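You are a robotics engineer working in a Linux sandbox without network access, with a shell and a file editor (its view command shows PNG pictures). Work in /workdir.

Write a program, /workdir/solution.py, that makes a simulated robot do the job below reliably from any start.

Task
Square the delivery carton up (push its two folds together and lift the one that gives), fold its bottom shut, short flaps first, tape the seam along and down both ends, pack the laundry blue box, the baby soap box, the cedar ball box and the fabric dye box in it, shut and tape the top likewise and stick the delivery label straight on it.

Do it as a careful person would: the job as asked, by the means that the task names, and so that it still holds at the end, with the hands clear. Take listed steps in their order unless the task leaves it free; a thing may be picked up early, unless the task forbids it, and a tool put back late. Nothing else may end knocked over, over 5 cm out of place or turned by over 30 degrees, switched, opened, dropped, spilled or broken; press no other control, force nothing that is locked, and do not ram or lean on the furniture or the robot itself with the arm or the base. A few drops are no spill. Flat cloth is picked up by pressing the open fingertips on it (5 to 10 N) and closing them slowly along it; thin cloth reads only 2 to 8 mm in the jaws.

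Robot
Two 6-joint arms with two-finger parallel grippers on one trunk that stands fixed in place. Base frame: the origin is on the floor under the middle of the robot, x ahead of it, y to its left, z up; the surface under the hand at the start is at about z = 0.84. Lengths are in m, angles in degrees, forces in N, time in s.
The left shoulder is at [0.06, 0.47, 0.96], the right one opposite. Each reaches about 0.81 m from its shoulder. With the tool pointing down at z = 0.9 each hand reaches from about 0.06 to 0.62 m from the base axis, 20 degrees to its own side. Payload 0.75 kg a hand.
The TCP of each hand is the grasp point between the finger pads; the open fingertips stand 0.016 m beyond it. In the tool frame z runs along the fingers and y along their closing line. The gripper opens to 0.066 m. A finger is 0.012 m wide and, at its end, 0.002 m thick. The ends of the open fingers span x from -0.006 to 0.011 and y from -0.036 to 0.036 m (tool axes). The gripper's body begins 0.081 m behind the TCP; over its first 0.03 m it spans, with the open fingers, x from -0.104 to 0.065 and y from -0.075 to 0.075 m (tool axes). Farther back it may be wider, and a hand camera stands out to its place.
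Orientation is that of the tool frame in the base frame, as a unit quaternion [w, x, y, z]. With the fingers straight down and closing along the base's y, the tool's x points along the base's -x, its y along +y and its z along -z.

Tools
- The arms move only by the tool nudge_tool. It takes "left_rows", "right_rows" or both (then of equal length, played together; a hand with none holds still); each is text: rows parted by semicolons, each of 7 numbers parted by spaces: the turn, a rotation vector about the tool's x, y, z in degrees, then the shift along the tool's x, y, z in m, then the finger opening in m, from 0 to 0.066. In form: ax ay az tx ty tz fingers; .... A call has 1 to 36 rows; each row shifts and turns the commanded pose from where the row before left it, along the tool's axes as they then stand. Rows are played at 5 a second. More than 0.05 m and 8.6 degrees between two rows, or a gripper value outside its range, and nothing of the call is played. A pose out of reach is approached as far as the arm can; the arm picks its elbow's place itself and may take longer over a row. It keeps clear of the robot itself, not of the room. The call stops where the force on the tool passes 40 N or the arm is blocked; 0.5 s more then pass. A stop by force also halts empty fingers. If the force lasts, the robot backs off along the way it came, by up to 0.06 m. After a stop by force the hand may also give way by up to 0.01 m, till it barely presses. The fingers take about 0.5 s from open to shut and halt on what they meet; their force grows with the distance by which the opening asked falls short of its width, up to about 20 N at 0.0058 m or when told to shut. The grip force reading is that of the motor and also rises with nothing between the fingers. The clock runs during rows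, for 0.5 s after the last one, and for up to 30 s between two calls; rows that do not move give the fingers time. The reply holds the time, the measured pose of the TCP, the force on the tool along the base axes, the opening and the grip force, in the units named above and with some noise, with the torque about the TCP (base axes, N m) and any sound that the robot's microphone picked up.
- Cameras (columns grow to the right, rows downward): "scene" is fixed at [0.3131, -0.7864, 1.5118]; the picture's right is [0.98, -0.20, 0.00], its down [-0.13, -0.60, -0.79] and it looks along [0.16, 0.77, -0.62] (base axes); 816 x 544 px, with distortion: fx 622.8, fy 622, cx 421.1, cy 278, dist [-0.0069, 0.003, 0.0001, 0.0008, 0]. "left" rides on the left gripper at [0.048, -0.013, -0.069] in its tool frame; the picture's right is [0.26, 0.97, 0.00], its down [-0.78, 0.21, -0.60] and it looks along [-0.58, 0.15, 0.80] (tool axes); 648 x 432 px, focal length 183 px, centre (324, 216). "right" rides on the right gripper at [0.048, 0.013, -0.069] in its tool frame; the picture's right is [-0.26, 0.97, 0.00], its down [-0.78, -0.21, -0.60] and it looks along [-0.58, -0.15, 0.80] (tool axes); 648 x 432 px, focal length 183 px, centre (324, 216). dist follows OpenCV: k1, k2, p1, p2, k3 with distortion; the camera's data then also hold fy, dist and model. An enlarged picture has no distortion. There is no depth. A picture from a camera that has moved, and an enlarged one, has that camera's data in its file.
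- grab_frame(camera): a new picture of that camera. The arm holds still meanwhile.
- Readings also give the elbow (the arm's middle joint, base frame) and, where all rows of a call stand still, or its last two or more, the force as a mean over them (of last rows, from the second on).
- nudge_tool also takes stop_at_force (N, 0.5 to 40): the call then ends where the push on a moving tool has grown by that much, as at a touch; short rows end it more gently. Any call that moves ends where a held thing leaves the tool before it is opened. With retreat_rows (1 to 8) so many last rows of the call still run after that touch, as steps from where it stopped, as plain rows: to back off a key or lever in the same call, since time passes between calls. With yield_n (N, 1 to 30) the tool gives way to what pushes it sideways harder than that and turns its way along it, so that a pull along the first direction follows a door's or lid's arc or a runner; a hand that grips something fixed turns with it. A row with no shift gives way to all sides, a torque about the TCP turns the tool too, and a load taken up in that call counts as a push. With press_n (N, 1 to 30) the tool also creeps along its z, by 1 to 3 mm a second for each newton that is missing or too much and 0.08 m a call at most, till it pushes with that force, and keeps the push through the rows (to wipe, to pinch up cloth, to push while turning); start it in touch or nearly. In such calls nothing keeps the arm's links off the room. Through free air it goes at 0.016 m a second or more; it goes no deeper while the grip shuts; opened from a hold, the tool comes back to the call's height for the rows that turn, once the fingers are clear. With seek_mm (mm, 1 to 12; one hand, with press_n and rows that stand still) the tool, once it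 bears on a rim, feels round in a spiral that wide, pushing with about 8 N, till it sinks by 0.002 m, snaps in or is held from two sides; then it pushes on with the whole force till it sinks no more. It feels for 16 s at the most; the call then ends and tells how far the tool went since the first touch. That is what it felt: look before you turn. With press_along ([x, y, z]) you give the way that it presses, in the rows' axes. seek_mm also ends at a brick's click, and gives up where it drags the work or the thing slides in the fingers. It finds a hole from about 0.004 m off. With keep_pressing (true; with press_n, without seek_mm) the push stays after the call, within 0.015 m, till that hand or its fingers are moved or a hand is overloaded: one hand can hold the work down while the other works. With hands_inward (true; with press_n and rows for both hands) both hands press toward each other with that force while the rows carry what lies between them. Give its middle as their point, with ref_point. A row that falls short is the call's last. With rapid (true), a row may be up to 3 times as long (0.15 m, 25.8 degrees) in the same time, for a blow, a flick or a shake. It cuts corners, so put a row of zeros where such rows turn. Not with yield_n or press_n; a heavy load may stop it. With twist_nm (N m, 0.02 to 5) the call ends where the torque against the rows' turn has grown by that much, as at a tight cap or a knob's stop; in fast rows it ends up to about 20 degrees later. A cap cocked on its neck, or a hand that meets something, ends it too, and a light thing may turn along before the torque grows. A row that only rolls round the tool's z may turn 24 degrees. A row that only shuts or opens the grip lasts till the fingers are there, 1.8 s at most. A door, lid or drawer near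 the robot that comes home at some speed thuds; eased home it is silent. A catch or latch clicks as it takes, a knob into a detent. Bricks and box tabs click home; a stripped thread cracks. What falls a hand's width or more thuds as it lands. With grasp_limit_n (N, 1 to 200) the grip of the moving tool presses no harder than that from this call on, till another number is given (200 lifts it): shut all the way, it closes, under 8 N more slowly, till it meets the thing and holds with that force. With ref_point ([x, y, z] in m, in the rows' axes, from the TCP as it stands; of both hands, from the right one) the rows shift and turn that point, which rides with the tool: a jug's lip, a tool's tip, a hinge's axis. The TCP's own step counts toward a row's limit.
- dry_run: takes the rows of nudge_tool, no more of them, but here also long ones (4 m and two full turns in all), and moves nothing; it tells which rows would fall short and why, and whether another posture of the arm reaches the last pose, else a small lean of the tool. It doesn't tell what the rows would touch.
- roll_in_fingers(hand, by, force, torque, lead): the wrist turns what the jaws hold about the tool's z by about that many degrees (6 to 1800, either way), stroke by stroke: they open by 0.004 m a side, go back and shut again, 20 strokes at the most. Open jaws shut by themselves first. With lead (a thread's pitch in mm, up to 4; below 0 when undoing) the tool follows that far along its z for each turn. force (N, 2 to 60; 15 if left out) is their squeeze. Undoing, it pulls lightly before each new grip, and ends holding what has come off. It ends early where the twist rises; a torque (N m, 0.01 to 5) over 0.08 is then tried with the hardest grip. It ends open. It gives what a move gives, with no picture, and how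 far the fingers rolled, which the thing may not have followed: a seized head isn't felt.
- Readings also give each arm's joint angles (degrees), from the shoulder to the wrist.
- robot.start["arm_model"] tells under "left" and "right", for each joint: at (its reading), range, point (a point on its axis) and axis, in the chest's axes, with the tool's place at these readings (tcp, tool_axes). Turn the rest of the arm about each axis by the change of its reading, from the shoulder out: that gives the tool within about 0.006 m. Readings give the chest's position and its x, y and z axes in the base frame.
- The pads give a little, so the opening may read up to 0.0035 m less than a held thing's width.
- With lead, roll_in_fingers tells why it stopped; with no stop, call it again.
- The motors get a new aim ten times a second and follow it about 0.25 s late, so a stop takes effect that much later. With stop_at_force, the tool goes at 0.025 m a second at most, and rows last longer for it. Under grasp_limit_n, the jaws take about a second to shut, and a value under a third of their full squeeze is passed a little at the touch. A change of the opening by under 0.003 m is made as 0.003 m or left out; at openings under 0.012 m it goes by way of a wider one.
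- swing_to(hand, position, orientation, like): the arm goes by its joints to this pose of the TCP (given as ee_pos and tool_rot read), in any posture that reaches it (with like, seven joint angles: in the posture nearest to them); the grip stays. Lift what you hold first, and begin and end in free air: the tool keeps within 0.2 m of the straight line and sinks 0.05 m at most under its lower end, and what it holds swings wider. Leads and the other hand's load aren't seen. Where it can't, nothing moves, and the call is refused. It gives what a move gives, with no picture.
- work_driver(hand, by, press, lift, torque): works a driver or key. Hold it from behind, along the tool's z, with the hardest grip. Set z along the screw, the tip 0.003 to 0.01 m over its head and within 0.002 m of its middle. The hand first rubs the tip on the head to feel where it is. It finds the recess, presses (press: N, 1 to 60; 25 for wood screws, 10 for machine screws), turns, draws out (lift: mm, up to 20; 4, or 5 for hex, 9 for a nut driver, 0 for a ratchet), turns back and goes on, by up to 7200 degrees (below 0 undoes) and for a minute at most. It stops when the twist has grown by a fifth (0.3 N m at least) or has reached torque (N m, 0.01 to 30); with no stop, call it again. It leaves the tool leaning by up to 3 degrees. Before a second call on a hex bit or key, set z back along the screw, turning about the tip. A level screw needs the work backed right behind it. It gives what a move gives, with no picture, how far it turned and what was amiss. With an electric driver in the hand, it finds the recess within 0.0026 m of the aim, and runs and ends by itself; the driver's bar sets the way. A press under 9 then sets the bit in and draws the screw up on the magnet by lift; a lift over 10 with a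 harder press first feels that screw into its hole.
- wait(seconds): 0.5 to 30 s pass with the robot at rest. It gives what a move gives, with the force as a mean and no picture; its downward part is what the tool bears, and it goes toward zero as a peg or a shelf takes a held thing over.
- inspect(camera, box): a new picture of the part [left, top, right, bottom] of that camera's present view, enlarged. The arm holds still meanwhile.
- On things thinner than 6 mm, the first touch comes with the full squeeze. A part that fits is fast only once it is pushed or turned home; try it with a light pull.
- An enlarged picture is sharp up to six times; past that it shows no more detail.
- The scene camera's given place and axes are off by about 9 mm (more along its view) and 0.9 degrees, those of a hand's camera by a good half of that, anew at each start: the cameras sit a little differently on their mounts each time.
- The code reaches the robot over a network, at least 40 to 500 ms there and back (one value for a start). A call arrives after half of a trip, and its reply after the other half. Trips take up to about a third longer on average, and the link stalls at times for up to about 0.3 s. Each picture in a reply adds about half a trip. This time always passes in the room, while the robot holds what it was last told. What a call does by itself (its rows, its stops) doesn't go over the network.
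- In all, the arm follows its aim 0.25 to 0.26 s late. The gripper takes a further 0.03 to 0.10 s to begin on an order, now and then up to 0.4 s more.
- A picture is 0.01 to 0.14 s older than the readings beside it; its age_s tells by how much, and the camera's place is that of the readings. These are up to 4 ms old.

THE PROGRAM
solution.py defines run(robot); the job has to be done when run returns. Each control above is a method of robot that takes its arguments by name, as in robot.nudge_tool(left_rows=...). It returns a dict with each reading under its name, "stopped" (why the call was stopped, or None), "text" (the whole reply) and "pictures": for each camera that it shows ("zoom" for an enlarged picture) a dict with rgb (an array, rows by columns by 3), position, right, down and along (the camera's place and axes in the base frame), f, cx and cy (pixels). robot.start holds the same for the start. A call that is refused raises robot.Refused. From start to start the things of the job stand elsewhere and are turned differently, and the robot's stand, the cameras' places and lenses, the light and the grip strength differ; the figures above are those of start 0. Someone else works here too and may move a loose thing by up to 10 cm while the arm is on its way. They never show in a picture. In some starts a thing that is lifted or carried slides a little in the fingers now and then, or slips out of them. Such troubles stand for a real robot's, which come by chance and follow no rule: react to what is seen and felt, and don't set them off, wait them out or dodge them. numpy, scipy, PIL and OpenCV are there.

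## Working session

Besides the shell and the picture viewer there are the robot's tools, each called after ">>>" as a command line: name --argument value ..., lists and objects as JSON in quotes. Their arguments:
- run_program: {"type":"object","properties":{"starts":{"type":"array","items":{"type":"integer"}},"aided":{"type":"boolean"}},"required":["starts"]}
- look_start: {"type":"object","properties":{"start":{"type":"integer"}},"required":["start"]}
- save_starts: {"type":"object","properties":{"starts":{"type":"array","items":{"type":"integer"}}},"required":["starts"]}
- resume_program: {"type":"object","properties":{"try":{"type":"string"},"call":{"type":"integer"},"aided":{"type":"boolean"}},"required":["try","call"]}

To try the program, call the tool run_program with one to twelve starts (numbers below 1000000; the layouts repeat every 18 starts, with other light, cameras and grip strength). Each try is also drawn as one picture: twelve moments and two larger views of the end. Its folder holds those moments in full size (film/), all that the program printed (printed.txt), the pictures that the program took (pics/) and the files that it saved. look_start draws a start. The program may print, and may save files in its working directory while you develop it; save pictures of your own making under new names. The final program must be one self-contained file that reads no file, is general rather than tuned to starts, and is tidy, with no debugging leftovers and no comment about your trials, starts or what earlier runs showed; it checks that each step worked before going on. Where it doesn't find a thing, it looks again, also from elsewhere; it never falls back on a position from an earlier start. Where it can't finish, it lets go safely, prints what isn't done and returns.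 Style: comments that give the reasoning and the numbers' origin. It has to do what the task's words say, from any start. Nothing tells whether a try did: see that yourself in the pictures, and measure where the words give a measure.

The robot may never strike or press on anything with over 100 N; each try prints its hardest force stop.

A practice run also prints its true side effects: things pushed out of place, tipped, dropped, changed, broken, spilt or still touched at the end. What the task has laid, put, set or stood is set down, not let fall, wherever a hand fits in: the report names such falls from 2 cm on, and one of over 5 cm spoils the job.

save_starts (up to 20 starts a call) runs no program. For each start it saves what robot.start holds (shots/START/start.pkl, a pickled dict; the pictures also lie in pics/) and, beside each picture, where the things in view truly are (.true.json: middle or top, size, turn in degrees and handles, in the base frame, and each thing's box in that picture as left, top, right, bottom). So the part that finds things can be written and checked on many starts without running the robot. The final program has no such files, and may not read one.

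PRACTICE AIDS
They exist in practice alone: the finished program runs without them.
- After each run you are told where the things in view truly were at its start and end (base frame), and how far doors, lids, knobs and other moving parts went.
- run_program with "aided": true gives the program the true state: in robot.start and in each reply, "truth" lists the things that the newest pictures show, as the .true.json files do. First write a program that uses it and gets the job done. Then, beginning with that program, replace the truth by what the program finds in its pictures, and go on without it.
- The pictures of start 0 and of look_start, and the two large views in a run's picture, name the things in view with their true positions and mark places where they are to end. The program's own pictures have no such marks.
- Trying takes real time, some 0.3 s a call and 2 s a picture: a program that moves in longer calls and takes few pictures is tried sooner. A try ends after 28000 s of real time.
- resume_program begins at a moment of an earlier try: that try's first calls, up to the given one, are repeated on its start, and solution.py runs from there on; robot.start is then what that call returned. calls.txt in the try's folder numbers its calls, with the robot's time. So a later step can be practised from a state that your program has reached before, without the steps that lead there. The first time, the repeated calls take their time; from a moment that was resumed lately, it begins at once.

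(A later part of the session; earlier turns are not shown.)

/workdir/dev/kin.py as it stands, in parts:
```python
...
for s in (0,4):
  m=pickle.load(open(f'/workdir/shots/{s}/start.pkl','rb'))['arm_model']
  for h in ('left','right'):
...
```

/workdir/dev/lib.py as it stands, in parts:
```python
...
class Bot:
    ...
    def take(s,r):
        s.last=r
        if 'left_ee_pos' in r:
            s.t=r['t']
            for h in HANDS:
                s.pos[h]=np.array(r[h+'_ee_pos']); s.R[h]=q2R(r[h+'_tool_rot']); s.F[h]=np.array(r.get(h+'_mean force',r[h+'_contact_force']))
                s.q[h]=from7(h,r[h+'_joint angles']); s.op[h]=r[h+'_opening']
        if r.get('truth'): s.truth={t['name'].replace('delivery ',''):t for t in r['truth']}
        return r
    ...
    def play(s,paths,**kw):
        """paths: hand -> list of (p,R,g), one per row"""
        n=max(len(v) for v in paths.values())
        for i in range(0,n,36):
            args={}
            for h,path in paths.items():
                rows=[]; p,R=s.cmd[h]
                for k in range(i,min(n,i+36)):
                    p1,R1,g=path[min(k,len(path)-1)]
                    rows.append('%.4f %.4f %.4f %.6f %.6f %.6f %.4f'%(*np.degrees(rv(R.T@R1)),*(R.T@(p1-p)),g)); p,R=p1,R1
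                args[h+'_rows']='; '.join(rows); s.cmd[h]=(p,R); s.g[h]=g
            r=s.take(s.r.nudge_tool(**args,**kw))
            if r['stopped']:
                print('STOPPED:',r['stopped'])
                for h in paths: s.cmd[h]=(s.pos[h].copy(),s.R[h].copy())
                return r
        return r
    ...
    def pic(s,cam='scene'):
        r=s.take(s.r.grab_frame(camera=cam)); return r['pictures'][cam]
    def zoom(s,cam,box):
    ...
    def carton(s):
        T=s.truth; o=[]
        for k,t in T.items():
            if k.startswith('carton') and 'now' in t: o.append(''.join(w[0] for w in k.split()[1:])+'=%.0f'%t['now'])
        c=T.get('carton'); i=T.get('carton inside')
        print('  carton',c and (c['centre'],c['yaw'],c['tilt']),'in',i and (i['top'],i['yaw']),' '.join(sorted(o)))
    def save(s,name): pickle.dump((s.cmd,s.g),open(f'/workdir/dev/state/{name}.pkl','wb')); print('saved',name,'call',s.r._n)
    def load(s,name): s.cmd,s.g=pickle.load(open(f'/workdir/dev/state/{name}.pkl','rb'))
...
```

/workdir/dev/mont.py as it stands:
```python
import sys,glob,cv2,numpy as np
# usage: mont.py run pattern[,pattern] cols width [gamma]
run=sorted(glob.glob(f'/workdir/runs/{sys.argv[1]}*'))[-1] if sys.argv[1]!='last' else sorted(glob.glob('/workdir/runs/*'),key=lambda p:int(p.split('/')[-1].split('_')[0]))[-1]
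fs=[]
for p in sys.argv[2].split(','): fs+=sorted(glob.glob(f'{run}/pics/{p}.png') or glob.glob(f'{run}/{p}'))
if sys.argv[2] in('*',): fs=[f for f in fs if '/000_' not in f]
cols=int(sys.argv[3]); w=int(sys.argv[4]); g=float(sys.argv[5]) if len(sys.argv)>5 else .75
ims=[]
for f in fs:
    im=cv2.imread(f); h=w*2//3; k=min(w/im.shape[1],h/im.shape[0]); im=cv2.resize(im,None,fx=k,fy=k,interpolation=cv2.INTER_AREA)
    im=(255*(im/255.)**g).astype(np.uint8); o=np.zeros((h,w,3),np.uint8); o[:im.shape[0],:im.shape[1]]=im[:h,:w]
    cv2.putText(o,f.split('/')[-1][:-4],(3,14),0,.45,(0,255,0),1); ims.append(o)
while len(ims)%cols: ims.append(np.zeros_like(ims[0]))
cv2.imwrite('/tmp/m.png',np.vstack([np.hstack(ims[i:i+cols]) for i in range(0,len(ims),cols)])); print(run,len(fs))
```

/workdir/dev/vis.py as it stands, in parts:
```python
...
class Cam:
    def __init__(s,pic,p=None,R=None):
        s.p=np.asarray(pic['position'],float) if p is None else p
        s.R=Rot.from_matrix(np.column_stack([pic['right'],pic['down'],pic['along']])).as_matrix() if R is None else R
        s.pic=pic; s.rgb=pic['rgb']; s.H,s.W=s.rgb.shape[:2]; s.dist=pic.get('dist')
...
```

```bash
mkdir -p /workdir/src; cd /workdir/src; cat > a_geom.py <<'E'
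import itertools
import math

import cv2
import numpy as np
from scipy.ndimage import gaussian_filter1d, map_coordinates
from scipy.optimize import least_squares

# ---------------------------------------------------------------- geometry

X, Y, Z = np.eye(3)
EYE = np.eye(3)


class Trouble(Exception):
    """A step could not be done or did not hold."""


def vec(*values):
    return np.array(values, float)


def norm(v):
    return float(np.linalg.norm(v))


def unit(v):
    return np.asarray(v, float) / norm(v)


def sind(a):
    return math.sin(math.radians(a))


def cosd(a):
    return math.cos(math.radians(a))


def wrap(a, period=360.0):
    return (a + period / 2) % period - period / 2


def heading(v):
    return math.degrees(math.atan2(v[1], v[0]))


def turn(rotvec):
    """Rotation matrix of a rotation vector given in degrees."""
    return cv2.Rodrigues(np.radians(np.asarray(rotvec, float)))[0]


def turn_of(R):
    """Rotation vector of a matrix, in degrees."""
    s = vec(R[2, 1] - R[1, 2], R[0, 2] - R[2, 0], R[1, 0] - R[0, 1]) / 2
    c = (np.trace(R) - 1) / 2
    if c > -0.9:
        return np.degrees(s * (math.atan2(norm(s), c) / norm(s) if norm(s) > 1e-12 else 1.0))
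    return np.degrees(cv2.Rodrigues(R)[0].ravel())


def rot_z(a):
    c, s = cosd(a), sind(a)
    return np.array([[c, -s, 0], [s, c, 0], [0, 0, 1.0]])


def rot_y(a):
    c, s = cosd(a), sind(a)
    return np.array([[c, 0, s], [0, 1.0, 0], [-s, 0, c]])


def rot_x(a):
    c, s = cosd(a), sind(a)
    return np.array([[1.0, 0, 0], [0, c, -s], [0, s, c]])


def from_quat(q):
    s = norm(q[1:])
    return turn(np.asarray(q[1:]) / s * 2 * math.degrees(math.atan2(s, q[0]))) if s > 1e-9 else EYE


def to_quat(R):
    v = turn_of(R)
    a = norm(v)
    return [cosd(a / 2)] + [float(c) for c in v / max(a, 1e-9) * sind(a / 2)]


def aim(azimuth, dip, roll=0.0):
    """Tool axes with the fingers toward `azimuth`, `dip` below level; at roll 0 the jaws close level."""
    return rot_z(azimuth) @ rot_y(90 + dip) @ rot_z(roll)


def axes(z, y):
    """Tool axes with the fingers along z, closing as nearly along y as can be."""
    z = unit(z)
    y = unit(y - z * (y @ z))
    return np.column_stack([np.cross(y, z), y, z])


class Pose:
    """A place p and axes R. `a * b` chains two poses, `a(points)` maps points."""

    def __init__(self, p=(0, 0, 0), R=EYE):
        self.p, self.R = np.asarray(p, float), R

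    def __mul__(self, other):
        return Pose(self.p + self.R @ other.p, self.R @ other.R)

    def __call__(self, points):
        return np.asarray(points, float) @ self.R.T + self.p

    def __add__(self, shift):
        return Pose(self.p + shift, self.R)

    def __sub__(self, shift):
        return Pose(self.p - shift, self.R)

    def inv(self):
        return Pose(-self.R.T @ self.p, self.R.T)

    def ahead(self, distance):
        return self + self.R[:, 2] * distance

    def turned(self, rotvec, about):
        R = turn(rotvec)
        return Pose(about + R @ (self.p - about), R @ self.R)

    def toward(self, other, share):
        return Pose(self.p + (other.p - self.p) * share, self.R @ turn(turn_of(self.R.T @ other.R) * share))


CORNERS = np.array(list(itertools.product((-1, 1), repeat=3)), float)
EDGES = [(a, b) for a in range(8) for b in range(a + 1, 8) if np.abs(CORNERS[a] - CORNERS[b]).sum() == 2]


def block(centre, size, R=EYE):
    """The eight corners of a cuboid; things are modelled as arrays of these."""
    return np.asarray(centre, float) + (CORNERS * np.asarray(size) / 2) @ R.T


def span(x, y, z):
    return block([np.mean(x), np.mean(y), np.mean(z)], [x[1] - x[0], y[1] - y[0], z[1] - z[0]])


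def half_axes(blocks):
    return np.stack([blocks[:, 4] - blocks[:, 0], blocks[:, 2] - blocks[:, 0], blocks[:, 1] - blocks[:, 0]], 1) / 2


def ray_hits(origin, points, blocks, limit=np.inf):
    """Whether each ray from origin through a point meets a block within `limit` times its length."""
    if not len(blocks) or not len(points):
        return np.zeros(len(points), bool)
    E = half_axes(blocks)
    E = E / (E * E).sum(2, keepdims=True)
    start = np.einsum('bij,bj->bi', E, origin - blocks.mean(1))[:, None]
    step = (points - origin) @ E.transpose(0, 2, 1)
    step = np.where(np.abs(step) < 1e-9, 1e-9, step)
    t0, t1 = (-1 - start) / step, (1 - start) / step
    near, far = np.minimum(t0, t1).max(2), np.maximum(t0, t1).min(2)
    return ((near < far) & (far > 0) & (near < limit)).any(0)


def distances(points, blocks):
    """Signed distance of every point from every block: an array of blocks by points."""
    E = half_axes(blocks)
    half = np.linalg.norm(E, axis=2)
    d = np.abs((points[None] - blocks.mean(1)[:, None]) @ (E / half[..., None]).transpose(0, 2, 1)) - half[:, None]
    return np.linalg.norm(np.maximum(d, 0), axis=2) + np.minimum(d.max(2), 0)
E
cat > b_arm.py <<'E'
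from a_geom import *
# ---------------------------------------------------------------- the arms

# Link lengths and joint ranges as robot.start["arm_model"] gives them, taken back to all joints at zero.
UPPER_ARM, FOREARM, HAND = vec(0.0595, 0, 0.3), 0.3, 0.2
JOINT_LOW, JOINT_HIGH = vec(-175, -104, 2, -175, -105, -175), vec(175, 70, 178, 175, 126, 175)
LINKS = ((rot_z, 2, 0 * X), (rot_y, 1, 0 * X), (rot_y, 1, UPPER_ARM), (rot_z, 2, 0.2 * Z), (rot_y, 1, 0.1 * Z),
         (rot_z, 2, 0.07 * Z))
# Mass (kg) and its centre for the links after the waist: typical for an arm of this build.
MASSES = ((1, 0.80, vec(0.02, 0, 0.227)), (2, 0.39, 0.105 * Z), (3, 0.27, 0.05 * Z), (4, 0.13, 0.047 * Z),
          (5, 0.60, vec(-0.015, 0, 0.045)))
# A joint rests off its command by SAG per N m of weight, and trails it by STICK plus DRAG per N m
# (degrees, fitted to the readings against the commands).
SAG = vec(0, 0.22, 0.12, 0.55, 0.25, 0.3)
STICK = vec(0.16, 0.50, 0.35, 0.22, 0.26, 0.19)
DRAG = vec(0, 0.10, 0.04, 0, 0, 0)
OPEN = 0.066
TIP = 0.016  # the fingertips stand this far beyond the TCP


def finger_points(opening):
    """Points on both fingers in tool axes: 12 mm wide at the tip, 52 mm wide and 20 mm thick at the root."""
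    profile = ((TIP, 0.006, 0, 0.002), (0.006, 0.009, 0.001, 0.007), (-0.006, 0.013, 0.002, 0.012),
               (-0.02, 0.017, 0.004, 0.018), (-0.035, 0.021, 0.005, 0.024), (-0.05, 0.027, 0.007, 0.027),
               (-0.07, 0.021, 0.007, 0.027))
    return np.array([(0.002 + sx * wide, sy * (opening / 2 + y), z) for z, wide, inner, outer in profile
                     for y in (inner, outer) for sx in (-1, 0, 1) for sy in (-1, 1)])


# The finger rail, the motor, the camera block on its bracket, and the wrist (tool axes, measured in pictures).
HAND_BLOCKS = np.array([span((-0.025, 0.027), (-0.075, 0.075), (-0.097, -0.072)),
                        span((-0.038, 0.015), (-0.035, 0.035), (-0.13, -0.08)),
                        span((-0.07, -0.035), (-0.02, 0.02), (-0.132, -0.108)),
                        span((-0.107, -0.064), (-0.023, 0.023), (-0.135, -0.09)),
                        span((-0.025, 0.025), (-0.03, 0.03), (-0.2, -0.13))])


def edge_points(blocks, step=0.018):
    points = []
    for B in blocks:
        for a, b in EDGES:
            points += list(np.linspace(B[a], B[b], 2 + int(norm(B[a] - B[b]) / step)))
    return np.unique(np.round(points, 5), axis=0)


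def rod(a, b, width):
    along = unit(b - a)
    return block((a + b) / 2, (width, width, norm(b - a)), axes(along, X if abs(along[0]) < 0.9 else Y))


class Arm:
    """One arm. Poses and joint angles here are true ones; `error` is what the motors' readings lack."""

    def __init__(self, name):
        self.name = name
        self.side = 1 if name == 'left' else -1
        self.shoulder = vec(0.06, 0.47 * self.side, 0.96)
        self.signs = vec(-self.side, 1, 1, -self.side, 1, -self.side)  # the left arm's roll joints count backward
        self.error = np.zeros(6)
        self.mount = np.zeros(6)  # the hand camera's shift (mm) and turn (degrees) on its mount
        stalk = span((0.025, 0.064), (-0.013 * self.side - 0.012, -0.013 * self.side + 0.012), (-0.088, -0.064))
        self.blocks = np.concatenate([HAND_BLOCKS, [stalk]])
        self.body = edge_points(self.blocks)
        self.load = None  # (mass, centre in tool axes) of what is carried
        self.grip = OPEN
        self.trail = np.zeros(6)  # per joint, from -1 to 1: the way it last moved
        self.trim = np.zeros(6)  # what the model of sag and friction lacks at the present place
        self.read = self.q = self.pose = self.force = self.opening = self.goal = self.q_goal = self.sent = None

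    def frames(self, q):
        """Each joint's point, the axes after it and its own axis; and the tool's pose."""
        p, R, joints = self.shoulder, EYE, []
        for angle, (rot, axis, offset) in zip(q, LINKS):
            p = p + R @ offset
            R = R @ rot(angle)
            joints.append((p, R, R[:, axis]))
        return joints, Pose(p + R[:, 2] * (HAND - 0.07), R)

    def forward(self, q):
        return self.frames(q)[1]

    def stretch(self, pose):
        """Distance from shoulder to wrist; the arm is straight at 0.606 m."""
        return norm(pose.p - pose.R[:, 2] * HAND - self.shoulder)

    def postures(self, pose, margin=0.0):
        """The joint angles that give this pose, elbow up: none, one or two."""
        w = pose.p - pose.R[:, 2] * HAND - self.shoulder
        upper = norm(UPPER_ARM)
        c = (w @ w - upper ** 2 - FOREARM ** 2) / (2 * upper * FOREARM)
        if abs(c) > 1:
            return []
        bend, crank = math.acos(c), math.atan2(UPPER_ARM[0], UPPER_ARM[2])
        lean = math.atan2(math.hypot(w[0], w[1]), w[2]) - math.atan2(FOREARM * math.sin(bend), upper + FOREARM * c)
        arm = np.degrees([math.atan2(w[1], w[0]), lean - crank, bend + crank])
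        M = (rot_z(arm[0]) @ rot_y(arm[1] + arm[2])).T @ pose.R
        found = [np.r_[arm, np.degrees([math.atan2(s * M[1, 2], s * M[0, 2]),
                                        math.atan2(s * math.hypot(M[0, 2], M[1, 2]), M[2, 2]),
                                        math.atan2(s * M[2, 1], -s * M[2, 0])])] for s in (1, -1)]
        return [q for q in found if (q - self.error > JOINT_LOW + margin).all()
                and (q - self.error < JOINT_HIGH - margin).all()]

    def posture(self, pose, like):
        return min(self.postures(pose, 1.0), key=lambda q: np.abs(q - like).sum(), default=None)

    def weight(self, q):
        """The torque of gravity about each joint."""
        joints, tool = self.frames(q)
        masses = [(link, mass, joints[link][0] + joints[link][1] @ centre) for link, mass, centre in MASSES]
        if self.load:
            masses.append((5, self.load[0], tool(self.load[1])))
        return vec(*[sum(9.81 * mass * (axis[1] * (at[0] - p[0]) - axis[0] * (at[1] - p[1]))
                         for link, mass, at in masses if link >= j) for j, (p, _, axis) in enumerate(joints)])

    def command(self, q):
        """The pose to command so that the arm truly comes to q, against its sag and friction."""
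        torque = self.weight(q)
        return self.forward(q - self.error - SAG * torque + self.trail * (STICK + DRAG * np.abs(torque)) + self.trim)

    def points(self, pose, opening=None, fingers=True):
        tips = finger_points(self.grip if opening is None else opening)
        return pose(np.concatenate([self.body, tips]) if fingers else self.body)

    def limbs(self, q):
        """Upper arm, forearm and wrist housing as blocks."""
        joints = self.frames(q)[0]
        elbow, wrist, R = joints[2][0], joints[4][0], joints[3][1]
        return np.array([rod(self.shoulder, elbow, 0.07), rod(elbow, wrist, 0.055),
                         block(wrist + R @ vec(0, 0, -0.015), (0.075, 0.085, 0.09), R)])

    def solid(self, q, opening=None):
        """The whole arm as blocks."""
        half = (self.grip if opening is None else opening) / 2
        fingers = [span((0.002 - wide, 0.002 + wide), sorted((s * (half + inner), s * (half + outer))), z)
                   for s in (-1, 1) for wide, inner, outer, z in ((0.011, 0, 0.009, (0, TIP)),
                                                                  (0.019, 0.002, 0.02, (-0.028, 0)),
                                                                  (0.027, 0.004, 0.027, (-0.072, -0.028)))]
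        return np.concatenate([self.limbs(q), self.forward(q)(np.concatenate([self.blocks, fingers]))])


class Rig:
    """Both arms, driven in true poses."""

    def __init__(self, robot):
        self.robot = robot
        self.left, self.right = self.arms = Arm('left'), Arm('right')
        self.reply = None
        self.take(robot.start)
        for arm in self.arms:
            arm.grip = arm.opening
            self.adopt(arm)

    def take(self, reply):
        self.reply = reply
        for arm in self.arms:
            if arm.name + '_ee_pos' in reply:
                angles = reply[arm.name + '_joint angles']
                arm.read = vec(*angles[:2], *angles[3:]) * arm.signs
                arm.told = Pose(reply[arm.name + '_ee_pos'], from_quat(reply[arm.name + '_tool_rot']))
                arm.force = vec(*reply.get(arm.name + '_mean force', reply[arm.name + '_contact_force']))
                arm.opening = reply[arm.name + '_opening']
            arm.q = arm.read + arm.error
            arm.pose = arm.forward(arm.q) + (arm.told.p - arm.forward(arm.read).p)
        return reply

    def adopt(self, arm):
        """After a stop the command lies where the tool is read."""
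        arm.goal, arm.q_goal, arm.sent = arm.pose, arm.q, arm.told
        arm.trim = np.zeros(6)

    def swing(self, arm, pose, like=None):
        """Go by the joints, through free air."""
        q = arm.posture(pose, arm.q * vec(1, 1, 1, 0.5, 1, 0.5) if like is None else like)
        if q is None:
            raise Trouble(f'the {arm.name} hand cannot reach {pose.p.round(3)}')
        arm.trail, arm.trim = np.clip((q - arm.q) / 2, -1, 1), np.zeros(6)
        sent, angles = arm.command(q), [float(a) for a in (q - arm.error) * arm.signs]
        reply = self.take(self.robot.swing_to(hand=arm.name, position=[float(c) for c in sent.p],
                                              orientation=to_quat(sent.R), like=angles[:2] + [0.0] + angles[2:]))
        arm.goal, arm.q_goal, arm.sent = pose, q, sent
        if reply['stopped']:
            self.adopt(arm)
            raise Trouble(f'the {arm.name} arm was stopped on its way: {reply["stopped"]}')

    def rows(self, arm, path):
        """Turn true poses into the rows of nudge_tool."""
        rows = []
        for pose, grip in path:
            q = arm.posture(pose, arm.q_goal)
            if q is None or np.abs(q - arm.q_goal).max() > 60:
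                raise Trouble(f'the {arm.name} hand cannot reach {pose.p.round(3)}')
            step = q - arm.q_goal
            arm.trail = np.clip(arm.trail + step / 0.12, -1, 1)
            arm.trim = arm.trim * math.exp(-np.abs(step).max() / 25)
            sent = arm.command(q)
            local = arm.sent.inv() * sent
            spin = turn_of(local.R)
            parts = math.ceil(max(norm(local.p) / 0.048, norm(spin) / 8.3, 1e-6))
            for k in range(parts):
                shift = turn(-spin * k / parts) @ local.p / parts
                rows.append('%.4f %.4f %.4f %.6f %.6f %.6f %.4f' % (*spin / parts, *shift, grip))
            arm.goal, arm.q_goal, arm.sent, arm.grip = pose, q, sent, grip
        return rows

    def move(self, ways, speed=0.12, spin=30.0, hold=0, **options):
        """Move each arm through its list of poses, the arms' legs in step. A number in a list sets the jaws."""
        ways = {arm: way if isinstance(way, list) else [way] for arm, way in ways.items()}
        state = {arm: (arm.goal, arm.grip) for arm in ways}
        paths = {arm: [] for arm in ways}
        for leg in range(max(map(len, ways.values()))):
            ends, count = {}, 1
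            for arm, way in ways.items():
                item = way[min(leg, len(way) - 1)]
                pose, grip = state[arm]
                ends[arm] = (item if isinstance(item, tuple) else (item, grip) if isinstance(item, Pose)
                             else (pose, item))
                step = pose.inv() * ends[arm][0]
                count = max(count, math.ceil(5 * max(norm(step.p) / speed, norm(turn_of(step.R)) / spin) - 1e-6),
                            3 if ends[arm][1] != grip else 1)
            for arm in ways:
                paths[arm] += [(state[arm][0].toward(ends[arm][0], k / count), ends[arm][1])
                               for k in range(1, count + 1)]
            state = ends
        saved = {arm: dict(vars(arm)) for arm in ways}
        try:
            steps = [{arm: self.rows(arm, [paths[arm][min(k, len(paths[arm]) - 1)]]) for arm in ways}
                     for k in range(len(paths[next(iter(ways))]) + hold)]
        except Trouble:
            for arm in ways:
                vars(arm).update(saved[arm])
            raise
        rows = {arm: [] for arm in ways}
        for step in steps:
            count = max(map(len, step.values()))
            for arm, some in step.items():
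                rows[arm] += some + ['0 0 0 0 0 0 ' + some[-1].split()[-1]] * (count - len(some))
        for first in range(0, len(rows[next(iter(ways))]), 36):
            text = {arm.name + '_rows': '; '.join(rows[arm][first:first + 36]) for arm in ways}
            reply = self.take(self.robot.nudge_tool(**text, **options))
            if reply['stopped']:
                for arm in ways:
                    self.adopt(arm)
                raise Trouble(f'a move was stopped: {reply["stopped"]}')

    def settle(self, *arms, within=0.0012, tries=3):
        """In free air: take out what the readings still lack of the goal."""
        for _ in range(tries):
            off = [arm for arm in arms if norm(arm.goal.p - arm.pose.p) > within]
            if not off:
                return
            for arm in off:
                lack = arm.q_goal - arm.q
                lack = np.where(np.abs(lack) > 0.07, np.clip(lack, -2, 2), 0)
                onward = lack * arm.trail > 0.5 * np.abs(lack)
                arm.trim = arm.trim + np.where(onward, lack, 0)
                arm.trail = np.where(lack != 0, np.sign(lack), arm.trail)
            self.move({arm: arm.goal for arm in off})
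E
cat > /workdir/dev/h.py <<'E'
import sys,pickle,os,json,glob,time
sys.path.insert(0,'/workdir/src')
for _m in sorted(glob.glob('/workdir/src/[a-z]_*.py')): exec('from %s import *'%os.path.basename(_m)[:-3])
np.set_printoptions(precision=3,suppress=True,linewidth=170)
def truth(rig): return {t['name'].replace('delivery ',''):t for t in rig.reply.get('truth') or []}
def show(rig,tag,*arms):
    for a in arms or rig.arms:
        print(f'{tag} n={rig.robot._n} {a.name[0]} p={a.pose.p} err={((a.pose.p-a.goal.p)*1000).round(1)} F={a.force.round(0)} op={a.opening}'.replace('  ',' '))
def tcarton(rig,tag=''):
    T=truth(rig); o=[]
    for k,t in T.items():
        if k.startswith('carton') and 'now' in t: o.append(''.join(w[0] for w in k.split()[1:])+'=%.0f'%t['now'])
    c=T.get('carton'); i=T.get('carton inside')
    print(tag,'carton',c and (c['centre'],c['yaw'],c['tilt']),'in',i and (i['top'],i['yaw']),' '.join(sorted(o)))
def tthing(rig,name,tag=''):
    t=truth(rig).get(name); print(tag,name,t and [t.get(k) for k in('centre','yaw','tilt','handles','size')])
def pic(rig,cam='scene'): return rig.take(rig.robot.grab_frame(camera=cam))['pictures'][cam]
def zoomat(rig,P,half=80,cam='scene',ref=None):
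    ref=ref or rig.scene_pic; d=np.asarray(P)-ref['position']; z=d@ref['along']
    u,v=ref['cx']+ref['f']*(d@ref['right'])/z,ref['cy']+ref['f']*(d@ref['down'])/z; H,W=ref['rgb'].shape[:2]
    u=np.clip(u,half*1.5,W-half*1.5); v=np.clip(v,half,H-half)
    return rig.take(rig.robot.inspect(camera=cam,box=[int(u-half*1.5),int(v-half),int(u+half*1.5),int(v+half)]))['pictures']['zoom']
class _P(pickle.Pickler):
    def persistent_id(s,o): return 'robot' if type(o).__name__=='Robot' else None
def save(obj,name,rig=None):
    rig=rig or getattr(obj,'rig',obj)
    _P(open(f'/workdir/dev/state/{name}.pkl','wb')).dump(obj); print('saved',name,os.path.basename(os.getcwd()),'call',rig.robot._n)
def load(robot,name):
    u=type('U',(pickle.Unpickler,),{'persistent_load':lambda s,k:robot})(open(f'/workdir/dev/state/{name}.pkl','rb')); obj=u.load()
    if robot is not None: getattr(obj,'rig',obj).take(robot.start)
    return obj
def loadpic(path):
    d=json.load(open(path.replace('.png','.json'))); d={k:(np.array(v) if isinstance(v,list) else v) for k,v in d.items()}
    d['rgb']=cv2.imread(path)[:,:,::-1].copy(); return d
def rig0(robot):
    rig=Rig(robot); rig.scene_pic=robot.start['pictures']['scene']
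    rig.left.error=vec(1.61,-.87,.7,-5.06,.1,.64); rig.right.error=vec(.57,-.93,1.17,-.99,-1.71,-1.75); rig.take(robot.start)
    for a in rig.arms: rig.adopt(a)
    return rig
def tip(p,R): return Pose(np.asarray(p)-R[:,2]*TIP,R)
E
cat > /workdir/solution.py <<'E'
import sys; sys.path.insert(0,'/workdir/dev')
from h import *
def run(robot):
    g=rig0(robot); L,R=g.arms
    RL=aim(-15,65); RR=aim(90,75)
    g.swing(R,tip((.41,-.385,.95),RR)); g.swing(L,tip((.41,.012,.95),RL))
    g.move({L:(tip((.41,.010,.865),RL),0.0),R:(tip((.41,-.384,.865),RR),0.0)}); show(g,'hover'); g.settle(L,R); show(g,'settled')
    g.move({L:tip((.41,.010,.8415),RL),R:tip((.41,-.384,.8415),RR)},speed=.04); show(g,'down')
    g.move({L:tip((.41,-.003,.8415),RL),R:tip((.41,-.368,.8415),RR)},speed=.03); show(g,'in'); pic(g); tcarton(g)
    def at(a): return tip((.41,-.225-.143*cosd(a),.8415+.143*sind(a)),RR)
    for a0,a1 in ((0,15),(15,45),(45,90),(90,111)):
        g.move({R:[at(a) for a in np.arange(a0,a1+.1,3)]},speed=.06); show(g,str(a1),R); tcarton(g)
        if a1>20: pic(g); tcarton(g)
        if a1==90: save(g,'sq90')
    g.move({R:[at(a) for a in np.arange(110,50,-3)]},speed=.06); pic(g); tcarton(g)
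E
```

```text
(no output)
```

>>> run_program --starts '[0]' --aided true

```text
start 0: the program crashed; ended at 18 s after 13 calls; force stops 1, the hardest at 40 N; side effects: pc carton right is still touched; pc carton left is still touched; picture: runs/010_start0/film.png
truly, at the start (base frame, m): laundry blue box middle [0.439, 0.193, 0.869], turned -89.0 degrees; delivery carton inside top [0.4, -0.115, 0.918], turned -90.0 degrees; baby soap box middle [0.442, 0.083, 0.868], turned -89.0 degrees; cedar ball box middle [0.354, 0.191, 0.87], turned -89.0 degrees; fabric dye box middle [0.357, 0.081, 0.867], turned -89.0 degrees; delivery label middle [0.566, 0.141, 0.926], turned -89.0 degrees; delivery carton left bottom flap middle [0.36, -0.08, 0.848], turned to 0.0 degrees (shut 90.0, open 0.0); goods board middle [0.486, 0.139, 0.845], turned -89.0 degrees; delivery carton front bottom flap middle [0.356, -0.115, 0.842], turned to 0.0 degrees (shut 90.0, open 0.0); delivery carton left wall middle [0.445, -0.08, 0.848], turned to 2.0 degrees (shut 90.0, open 0.0); delivery carton back bottom flap middle [0.356, -0.265, 0.851], turned to 0.0 degrees (shut 90.0, open 0.0); label feeder middle [0.592, 0.142, 0.888], turned -89.0 degrees; delivery carton right bottom flap middle [0.36, -0.3, 0.844], turned to -0.0 degrees (shut 90.0, open 0.0); delivery carton back wall middle [0.445, -0.265, 0.851], turned to 178.0 degrees (shut 90.0, open 0.0); delivery carton left top flap middle [0.53, -0.08, 0.848], turned to 0.0 degrees (shut 90.0, open 0.0); delivery carton front top flap middle [0.534, -0.115, 0.842], turned to 0.0 degrees (shut 90.0, open 0.0)
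truly, at the end (base frame, m): laundry blue box middle [0.439, 0.193, 0.869], turned -89.0 degrees; baby soap box middle [0.442, 0.083, 0.868], turned -89.0 degrees; cedar ball box middle [0.354, 0.191, 0.87], turned -89.0 degrees; fabric dye box middle [0.357, 0.081, 0.867], turned -89.0 degrees; delivery label middle [0.566, 0.141, 0.926], turned -89.0 degrees; delivery carton left wall middle [0.457, -0.06, 0.874], turned to 2.0 degrees (shut 90.0, open 0.0); delivery carton left bottom flap middle [0.373, -0.063, 0.874], turned to 0.0 degrees (shut 90.0, open 0.0); delivery carton right wall middle [0.464, -0.268, 0.947], turned to 2.0 degrees (shut 90.0, open 0.0); delivery carton right bottom flap middle [0.379, -0.27, 0.947], turned to -0.0 degrees (shut 90.0, open 0.0); delivery carton front bottom flap middle [0.37, -0.098, 0.88], turned to 0.0 degrees (shut 90.0, open 0.0); delivery carton back wall middle [0.463, -0.232, 0.941], turned to 178.0 degrees (shut 90.0, open 0.0); delivery carton back bottom flap middle [0.374, -0.235, 0.941], turned to 0.0 degrees (shut 90.0, open 0.0); delivery carton left top flap middle [0.542, -0.057, 0.874], turned to 0.0 degrees (shut 90.0, open 0.0); goods board middle [0.486, 0.139, 0.845], turned -89.0 degrees; delivery carton right top flap middle [0.549, -0.265, 0.947], turned to -0.0 degrees (shut 90.0, open 0.0); red tape gun middle [0.463, -0.471, 0.88], turned 4.0 degrees
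truly, parts that move: delivery carton left bottom flap turns from 90 (shut) to 0 (open) degrees: 0 at the start, 0 to 0 on the way, 0 at the end; delivery carton front bottom flap turns from 90 (shut) to 0 (open) degrees: 0 at the start, 0 to 0 on the way, 0 at the end; delivery carton left wall turns from 90 (shut) to 0 (open) degrees: 2 at the start, 2 to 2 on the way, 2 at the end; delivery carton back bottom flap turns from 90 (shut) to 0 (open) degrees: 0 at the start, 0 to 0 on the way, 0 at the end; delivery carton right bottom flap turns from 90 (shut) to 0 (open) degrees: -0 at the start, -0 to -0 on the way, -0 at the end; delivery carton back wall turns from 90 (shut) to 0 (open) degrees: 178 at the start, 178 to 178 on the way, 178 at the end; delivery carton left top flap turns from 90 (shut) to 0 (open) degrees: 0 at the start, 0 to 0 on the way, 0 at the end; delivery carton front top flap turns from 90 (shut) to 0 (open) degrees: 0 at the start, 0 to 0 on the way, 0 at the end
hover n=4 l p=[0.402 0.013 0.88 ] err=[-1.2 1.6 0.1] F=[0. 0. 5.] op=0.0
hover n=4 r p=[ 0.411 -0.389 0.879] err=[ 0.7 -1. -1.5] F=[ 2. -0. 5.] op=0.0
settled n=7 l p=[0.405 0.01 0.881] err=[ 1.2 -1.6 1.5] F=[ 6. -12. -3.] op=0.0
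settled n=7 r p=[ 0.409 -0.388 0.881] err=[-0.5 -0.2 0.2] F=[ 1. 0. -6.] op=0.0
down n=8 l p=[0.404 0.011 0.861] err=[ 0.4 -0.4 5.2] F=[-1. -2. 10.] op=0.0
down n=8 r p=[ 0.41 -0.388 0.861] err=[0.5 0.5 3.8] F=[1. 0. 9.] op=0.0
in n=9 l p=[0.407 0.002 0.861] err=[3.8 3. 5.4] F=[-10. 22.  6.] op=0.0
in n=9 r p=[ 0.412 -0.375 0.86 ] err=[ 1.6 -3.2 2.7] F=[-12. -7.  3.] op=0.0
 carton None in ([0.403, -0.11, 0.919], -90.0) bbf=0 bw=178 fbf=0 lbf=0 lw=2 rbf=-0 rtf=-0 rw=2
15 n=11 r p=[ 0.411 -0.374 0.893] err=[ 0.9 -6.7 -0.8] F=[-1. -7. -8.] op=0.0
 carton None in ([0.403, -0.103, 0.928], -90.0) bbf=0 bw=178 fbf=0 lbf=0 lw=2 rbf=-0 rtf=-0 rw=2
45 n=12 r p=[ 0.416 -0.357 0.96 ] err=[ 6.3 -26.3  2.2] F=[ -2. -22. -2.] op=0.0
 carton None in ([0.407, -0.081, 0.946], -90.0) bbf=0 bw=178 fbf=0 lbf=0 ltf=0 lw=2 rbf=-0 rtf=-0 rw=2
 carton None in ([0.407, -0.081, 0.946], -90.0) bbf=0 bw=178 fbf=0 lbf=0 ltf=0 lw=2 rbf=-0 rtf=-0 rw=2
Traceback (most recent call last):
  File "solution.py", line 12, in run
    g.move({R:[at(a) for a in np.arange(a0,a1+.1,3)]},speed=.06); show(g,str(a1),R); tcarton(g)
    ~~~~~~^^^^^^^^^^^^^^^^^^^^^^^^^^^^^^^^^^^^^^^^^^^^^^^^^^^^^^
  File "/workdir/src/b_arm.py", line 243, in move
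    raise Trouble(f'a move was stopped: {reply["stopped"]}')
a_geom.Trouble: a move was stopped: stopped in row 9 (right hand): the force on the tool passed its limit at 40 N (the readings are from after the stop); the commanded pose is now the measured one
```

```bash
cd /workdir; python3 dev/mont.py last '*' 3 480 0.7
```

```text
/workdir/runs/010_start0 2
```

View /tmp/m.png

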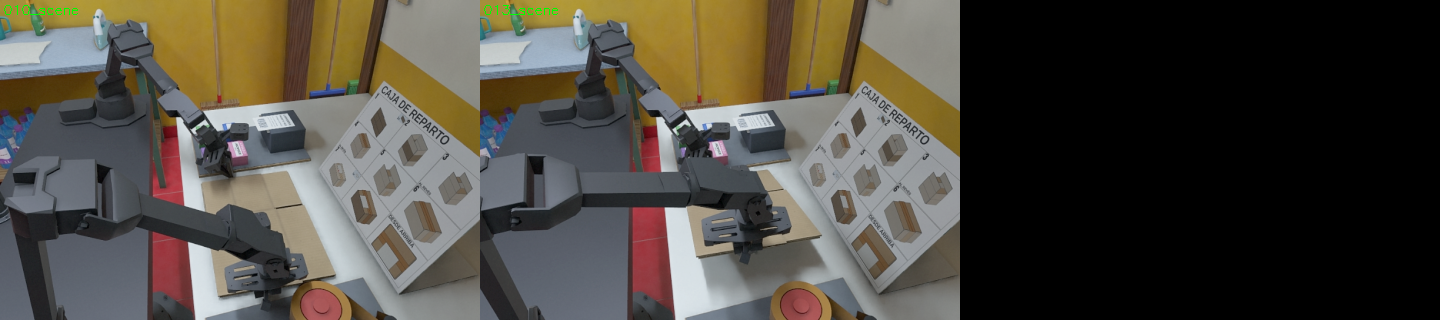

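```bash
cd /workdir
cat > /workdir/solution.py <<'E'
import sys; sys.path.insert(0,'/workdir/dev')
from h import *
def run(robot):
    g=rig0(robot); L,R=g.arms
    for arm,at,Rm,d in ((L,(.385,-.005,.846),aim(-10,75),.035),(R,(.385,-.375,.848),aim(10,75),.035),(R,(.325,-.36,.848),aim(20,60),.035),(R,(.32,-.19,.848),aim(10,60),.03),(L,(.325,-.01,.846),aim(-10,60),.03)):
        P=Pose(vec(*at),Rm); P=P-Rm@vec(0.012,0,TIP+d)
        g.swing(arm,P+.08*Z); g.move({arm:P}); p=pic(g,arm.name); zoomat(g,at,45,arm.name,p); g.move({arm:P+.1*Z})
        if arm is L: g.swing(L,Pose((.3,.25,1.05),aim(0,90)))
E
```

```text
(no output)
```

>>> run_program --starts '[0]' --aided true

```text
start 0: the program ran to its end; ended at 28 s after 27 calls; force stops 0; side effects: none; picture: runs/011_start0/film.png
truly, at the start (base frame, m): laundry blue box middle [0.439, 0.193, 0.869], turned -89.0 degrees; delivery carton inside top [0.4, -0.115, 0.918], turned -90.0 degrees; baby soap box middle [0.442, 0.083, 0.868], turned -89.0 degrees; cedar ball box middle [0.354, 0.191, 0.87], turned -89.0 degrees; fabric dye box middle [0.357, 0.081, 0.867], turned -89.0 degrees; delivery label middle [0.566, 0.141, 0.926], turned -89.0 degrees; delivery carton left bottom flap middle [0.36, -0.08, 0.848], turned to 0.0 degrees (shut 90.0, open 0.0); goods board middle [0.486, 0.139, 0.845], turned -89.0 degrees; delivery carton front bottom flap middle [0.356, -0.115, 0.842], turned to 0.0 degrees (shut 90.0, open 0.0); delivery carton left wall middle [0.445, -0.08, 0.848], turned to 2.0 degrees (shut 90.0, open 0.0); delivery carton back bottom flap middle [0.356, -0.265, 0.851], turned to 0.0 degrees (shut 90.0, open 0.0); label feeder middle [0.592, 0.142, 0.888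], turned -89.0 degrees; delivery carton right bottom flap middle [0.36, -0.3, 0.844], turned to -0.0 degrees (shut 90.0, open 0.0); delivery carton back wall middle [0.445, -0.265, 0.851], turned to 178.0 degrees (shut 90.0, open 0.0); delivery carton left top flap middle [0.53, -0.08, 0.848], turned to 0.0 degrees (shut 90.0, open 0.0); delivery carton front top flap middle [0.534, -0.115, 0.842], turned to 0.0 degrees (shut 90.0, open 0.0)
truly, at the end (base frame, m): laundry blue box middle [0.439, 0.193, 0.869], turned -89.0 degrees; delivery carton inside top [0.4, -0.115, 0.918], turned -90.0 degrees; baby soap box middle [0.442, 0.083, 0.868], turned -89.0 degrees; cedar ball box middle [0.354, 0.191, 0.87], turned -89.0 degrees; fabric dye box middle [0.357, 0.081, 0.867], turned -89.0 degrees; delivery label middle [0.566, 0.141, 0.926], turned -89.0 degrees; delivery carton back bottom flap middle [0.356, -0.265, 0.851], turned to 0.0 degrees (shut 90.0, open 0.0); delivery carton front bottom flap middle [0.356, -0.115, 0.842], turned to 0.0 degrees (shut 90.0, open 0.0); delivery carton left bottom flap middle [0.36, -0.08, 0.848], turned to 0.0 degrees (shut 90.0, open 0.0); delivery carton right bottom flap middle [0.36, -0.3, 0.844], turned to -0.0 degrees (shut 90.0, open 0.0); delivery carton back wall middle [0.445, -0.265, 0.851], turned to 178.0 degrees (shut 90.0, open 0.0); delivery carton left wall middle [0.445, -0.08, 0.848], turned to 2.0 degrees (shut 90.0, open 0.0); delivery carton right wall middle [0.445, -0.3, 0.844], turned to 2.0 degrees (shut 90.0, open 0.0); delivery carton back top flap middle [0.534, -0.265, 0.851], turned to 0.0 degrees (shut 90.0, open 0.0); delivery carton front top flap middle [0.534, -0.115, 0.842], turned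 to 0.0 degrees (shut 90.0, open 0.0); delivery carton left top flap middle [0.53, -0.08, 0.848], turned to 0.0 degrees (shut 90.0, open 0.0)
truly, parts that move: delivery carton left bottom flap turns from 90 (shut) to 0 (open) degrees: 0 at the start, 0 to 0 on the way, 0 at the end; delivery carton front bottom flap turns from 90 (shut) to 0 (open) degrees: 0 at the start, 0 to 0 on the way, 0 at the end; delivery carton left wall turns from 90 (shut) to 0 (open) degrees: 2 at the start, 2 to 2 on the way, 2 at the end; delivery carton back bottom flap turns from 90 (shut) to 0 (open) degrees: 0 at the start, 0 to 0 on the way, 0 at the end; delivery carton right bottom flap turns from 90 (shut) to 0 (open) degrees: -0 at the start, -0 to -0 on the way, -0 at the end; delivery carton back wall turns from 90 (shut) to 0 (open) degrees: 178 at the start, 178 to 178 on the way, 178 at the end; delivery carton left top flap turns from 90 (shut) to 0 (open) degrees: 0 at the start, 0 to 0 on the way, 0 at the end; delivery carton front top flap turns from 90 (shut) to 0 (open) degrees: 0 at the start, 0 to 0 on the way, 0 at the end
```

```bash
cd /workdir; python3 dev/mont.py last '*zoom' 3 540 0.7
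```

```text
/workdir/runs/011_start0 5
```

View /tmp/m.png

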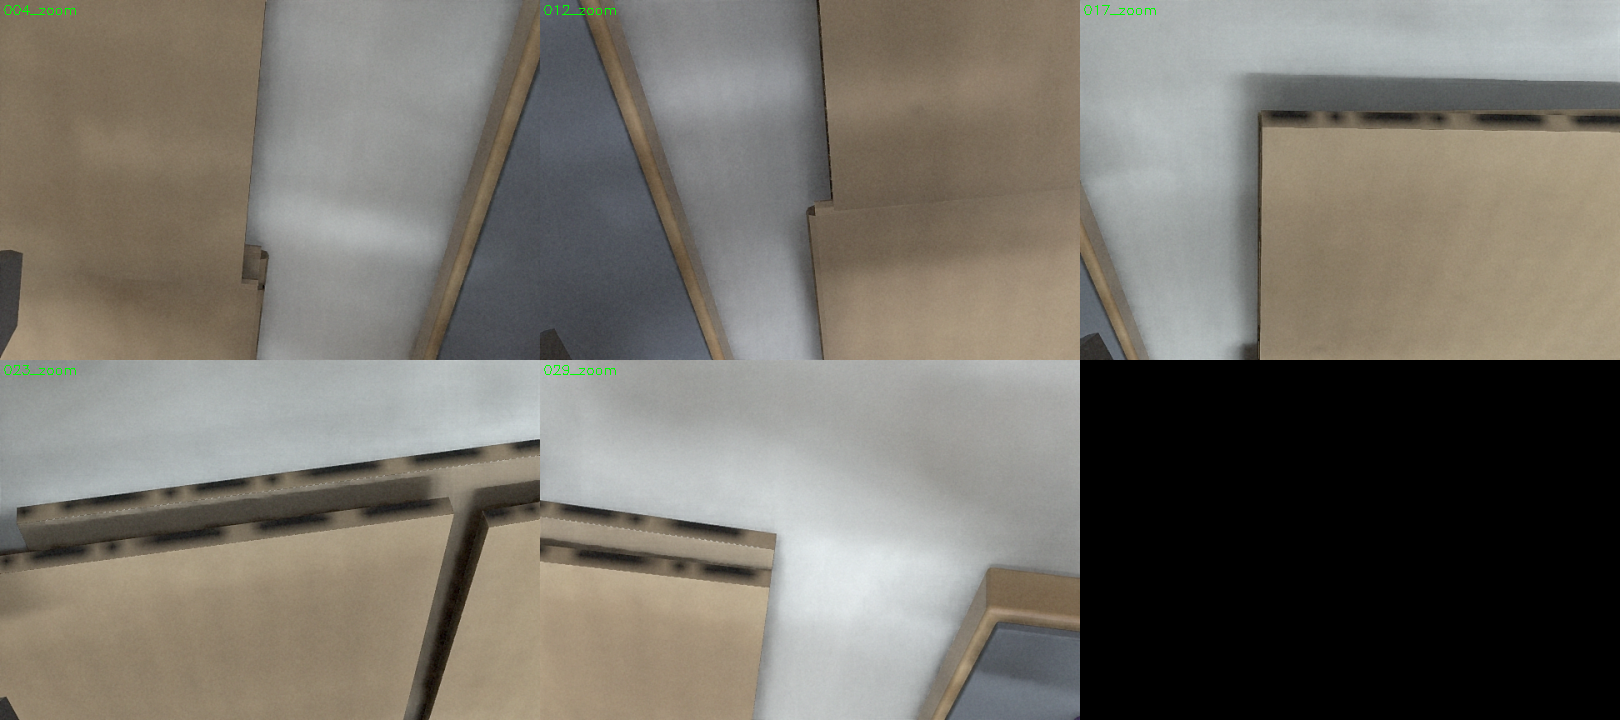

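```bash
cd /workdir; cat > /workdir/solution.py <<'E'
import sys; sys.path.insert(0,'/workdir/dev')
from h import *
def run(robot):
    g=rig0(robot); L,R=g.arms
    def lw():
        T=truth(g); return [T[k]['now'] for k in ('carton left wall','carton right wall') if k in T]+[T[k]['centre'][2] for k in ('carton front bottom flap','carton back wall') if k in T]
    first=True
    for al,be in ((0,0),(6,-6),(12,-12),(6,6),(-6,-12)):
        RL=rot_x(-(19+al))@aim(0,80); RR=rot_x(19+be)@aim(0,80)
        T=truth(g); w=T['carton left wall']; y0=w['centre'][1]+.075; x0=w['centre'][0]-.035
        a=vec(x0,y0+.010,.843); b=vec(x0,y0-.37-.010,.843)
        if first: g.swing(R,tip(b+.1*Z,RR)); g.swing(L,tip(a+.1*Z,RL)); first=False
        g.move({L:(tip(a+.03*Z,RL),0.0),R:(tip(b+.03*Z,RR),0.0)})
        g.move({L:tip(a,RL),R:tip(b,RR)},speed=.04); show(g,'down')
        try:
            g.move({L:tip(a-.010*Y,RL),R:tip(b+.028*Y,RR)},speed=.03); show(g,'in'); print(lw())
            for k in range(1,6):
                g.move({R:tip(b+.028*Y+.012*k*Z+.001*k*k*Y,RR)},speed=.02); print(al,be,k,lw(),R.force.round(0),end='|')
                if lw()[0]>6: break
        except Trouble as e: print(e)
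        print(); pic(g)
        if lw()[0]>6: save(g,'sq'); show(g,'open'); return
        g.move({R:tip(b+.012*Y+.003*Z,RR)},speed=.05); g.move({L:[tip(a,RL),tip(a+.04*Z,RL)],R:[tip(b+.003*Z,RR),tip(b+.04*Z,RR)]}); pic(g)
E
```

```text
(no output)
```

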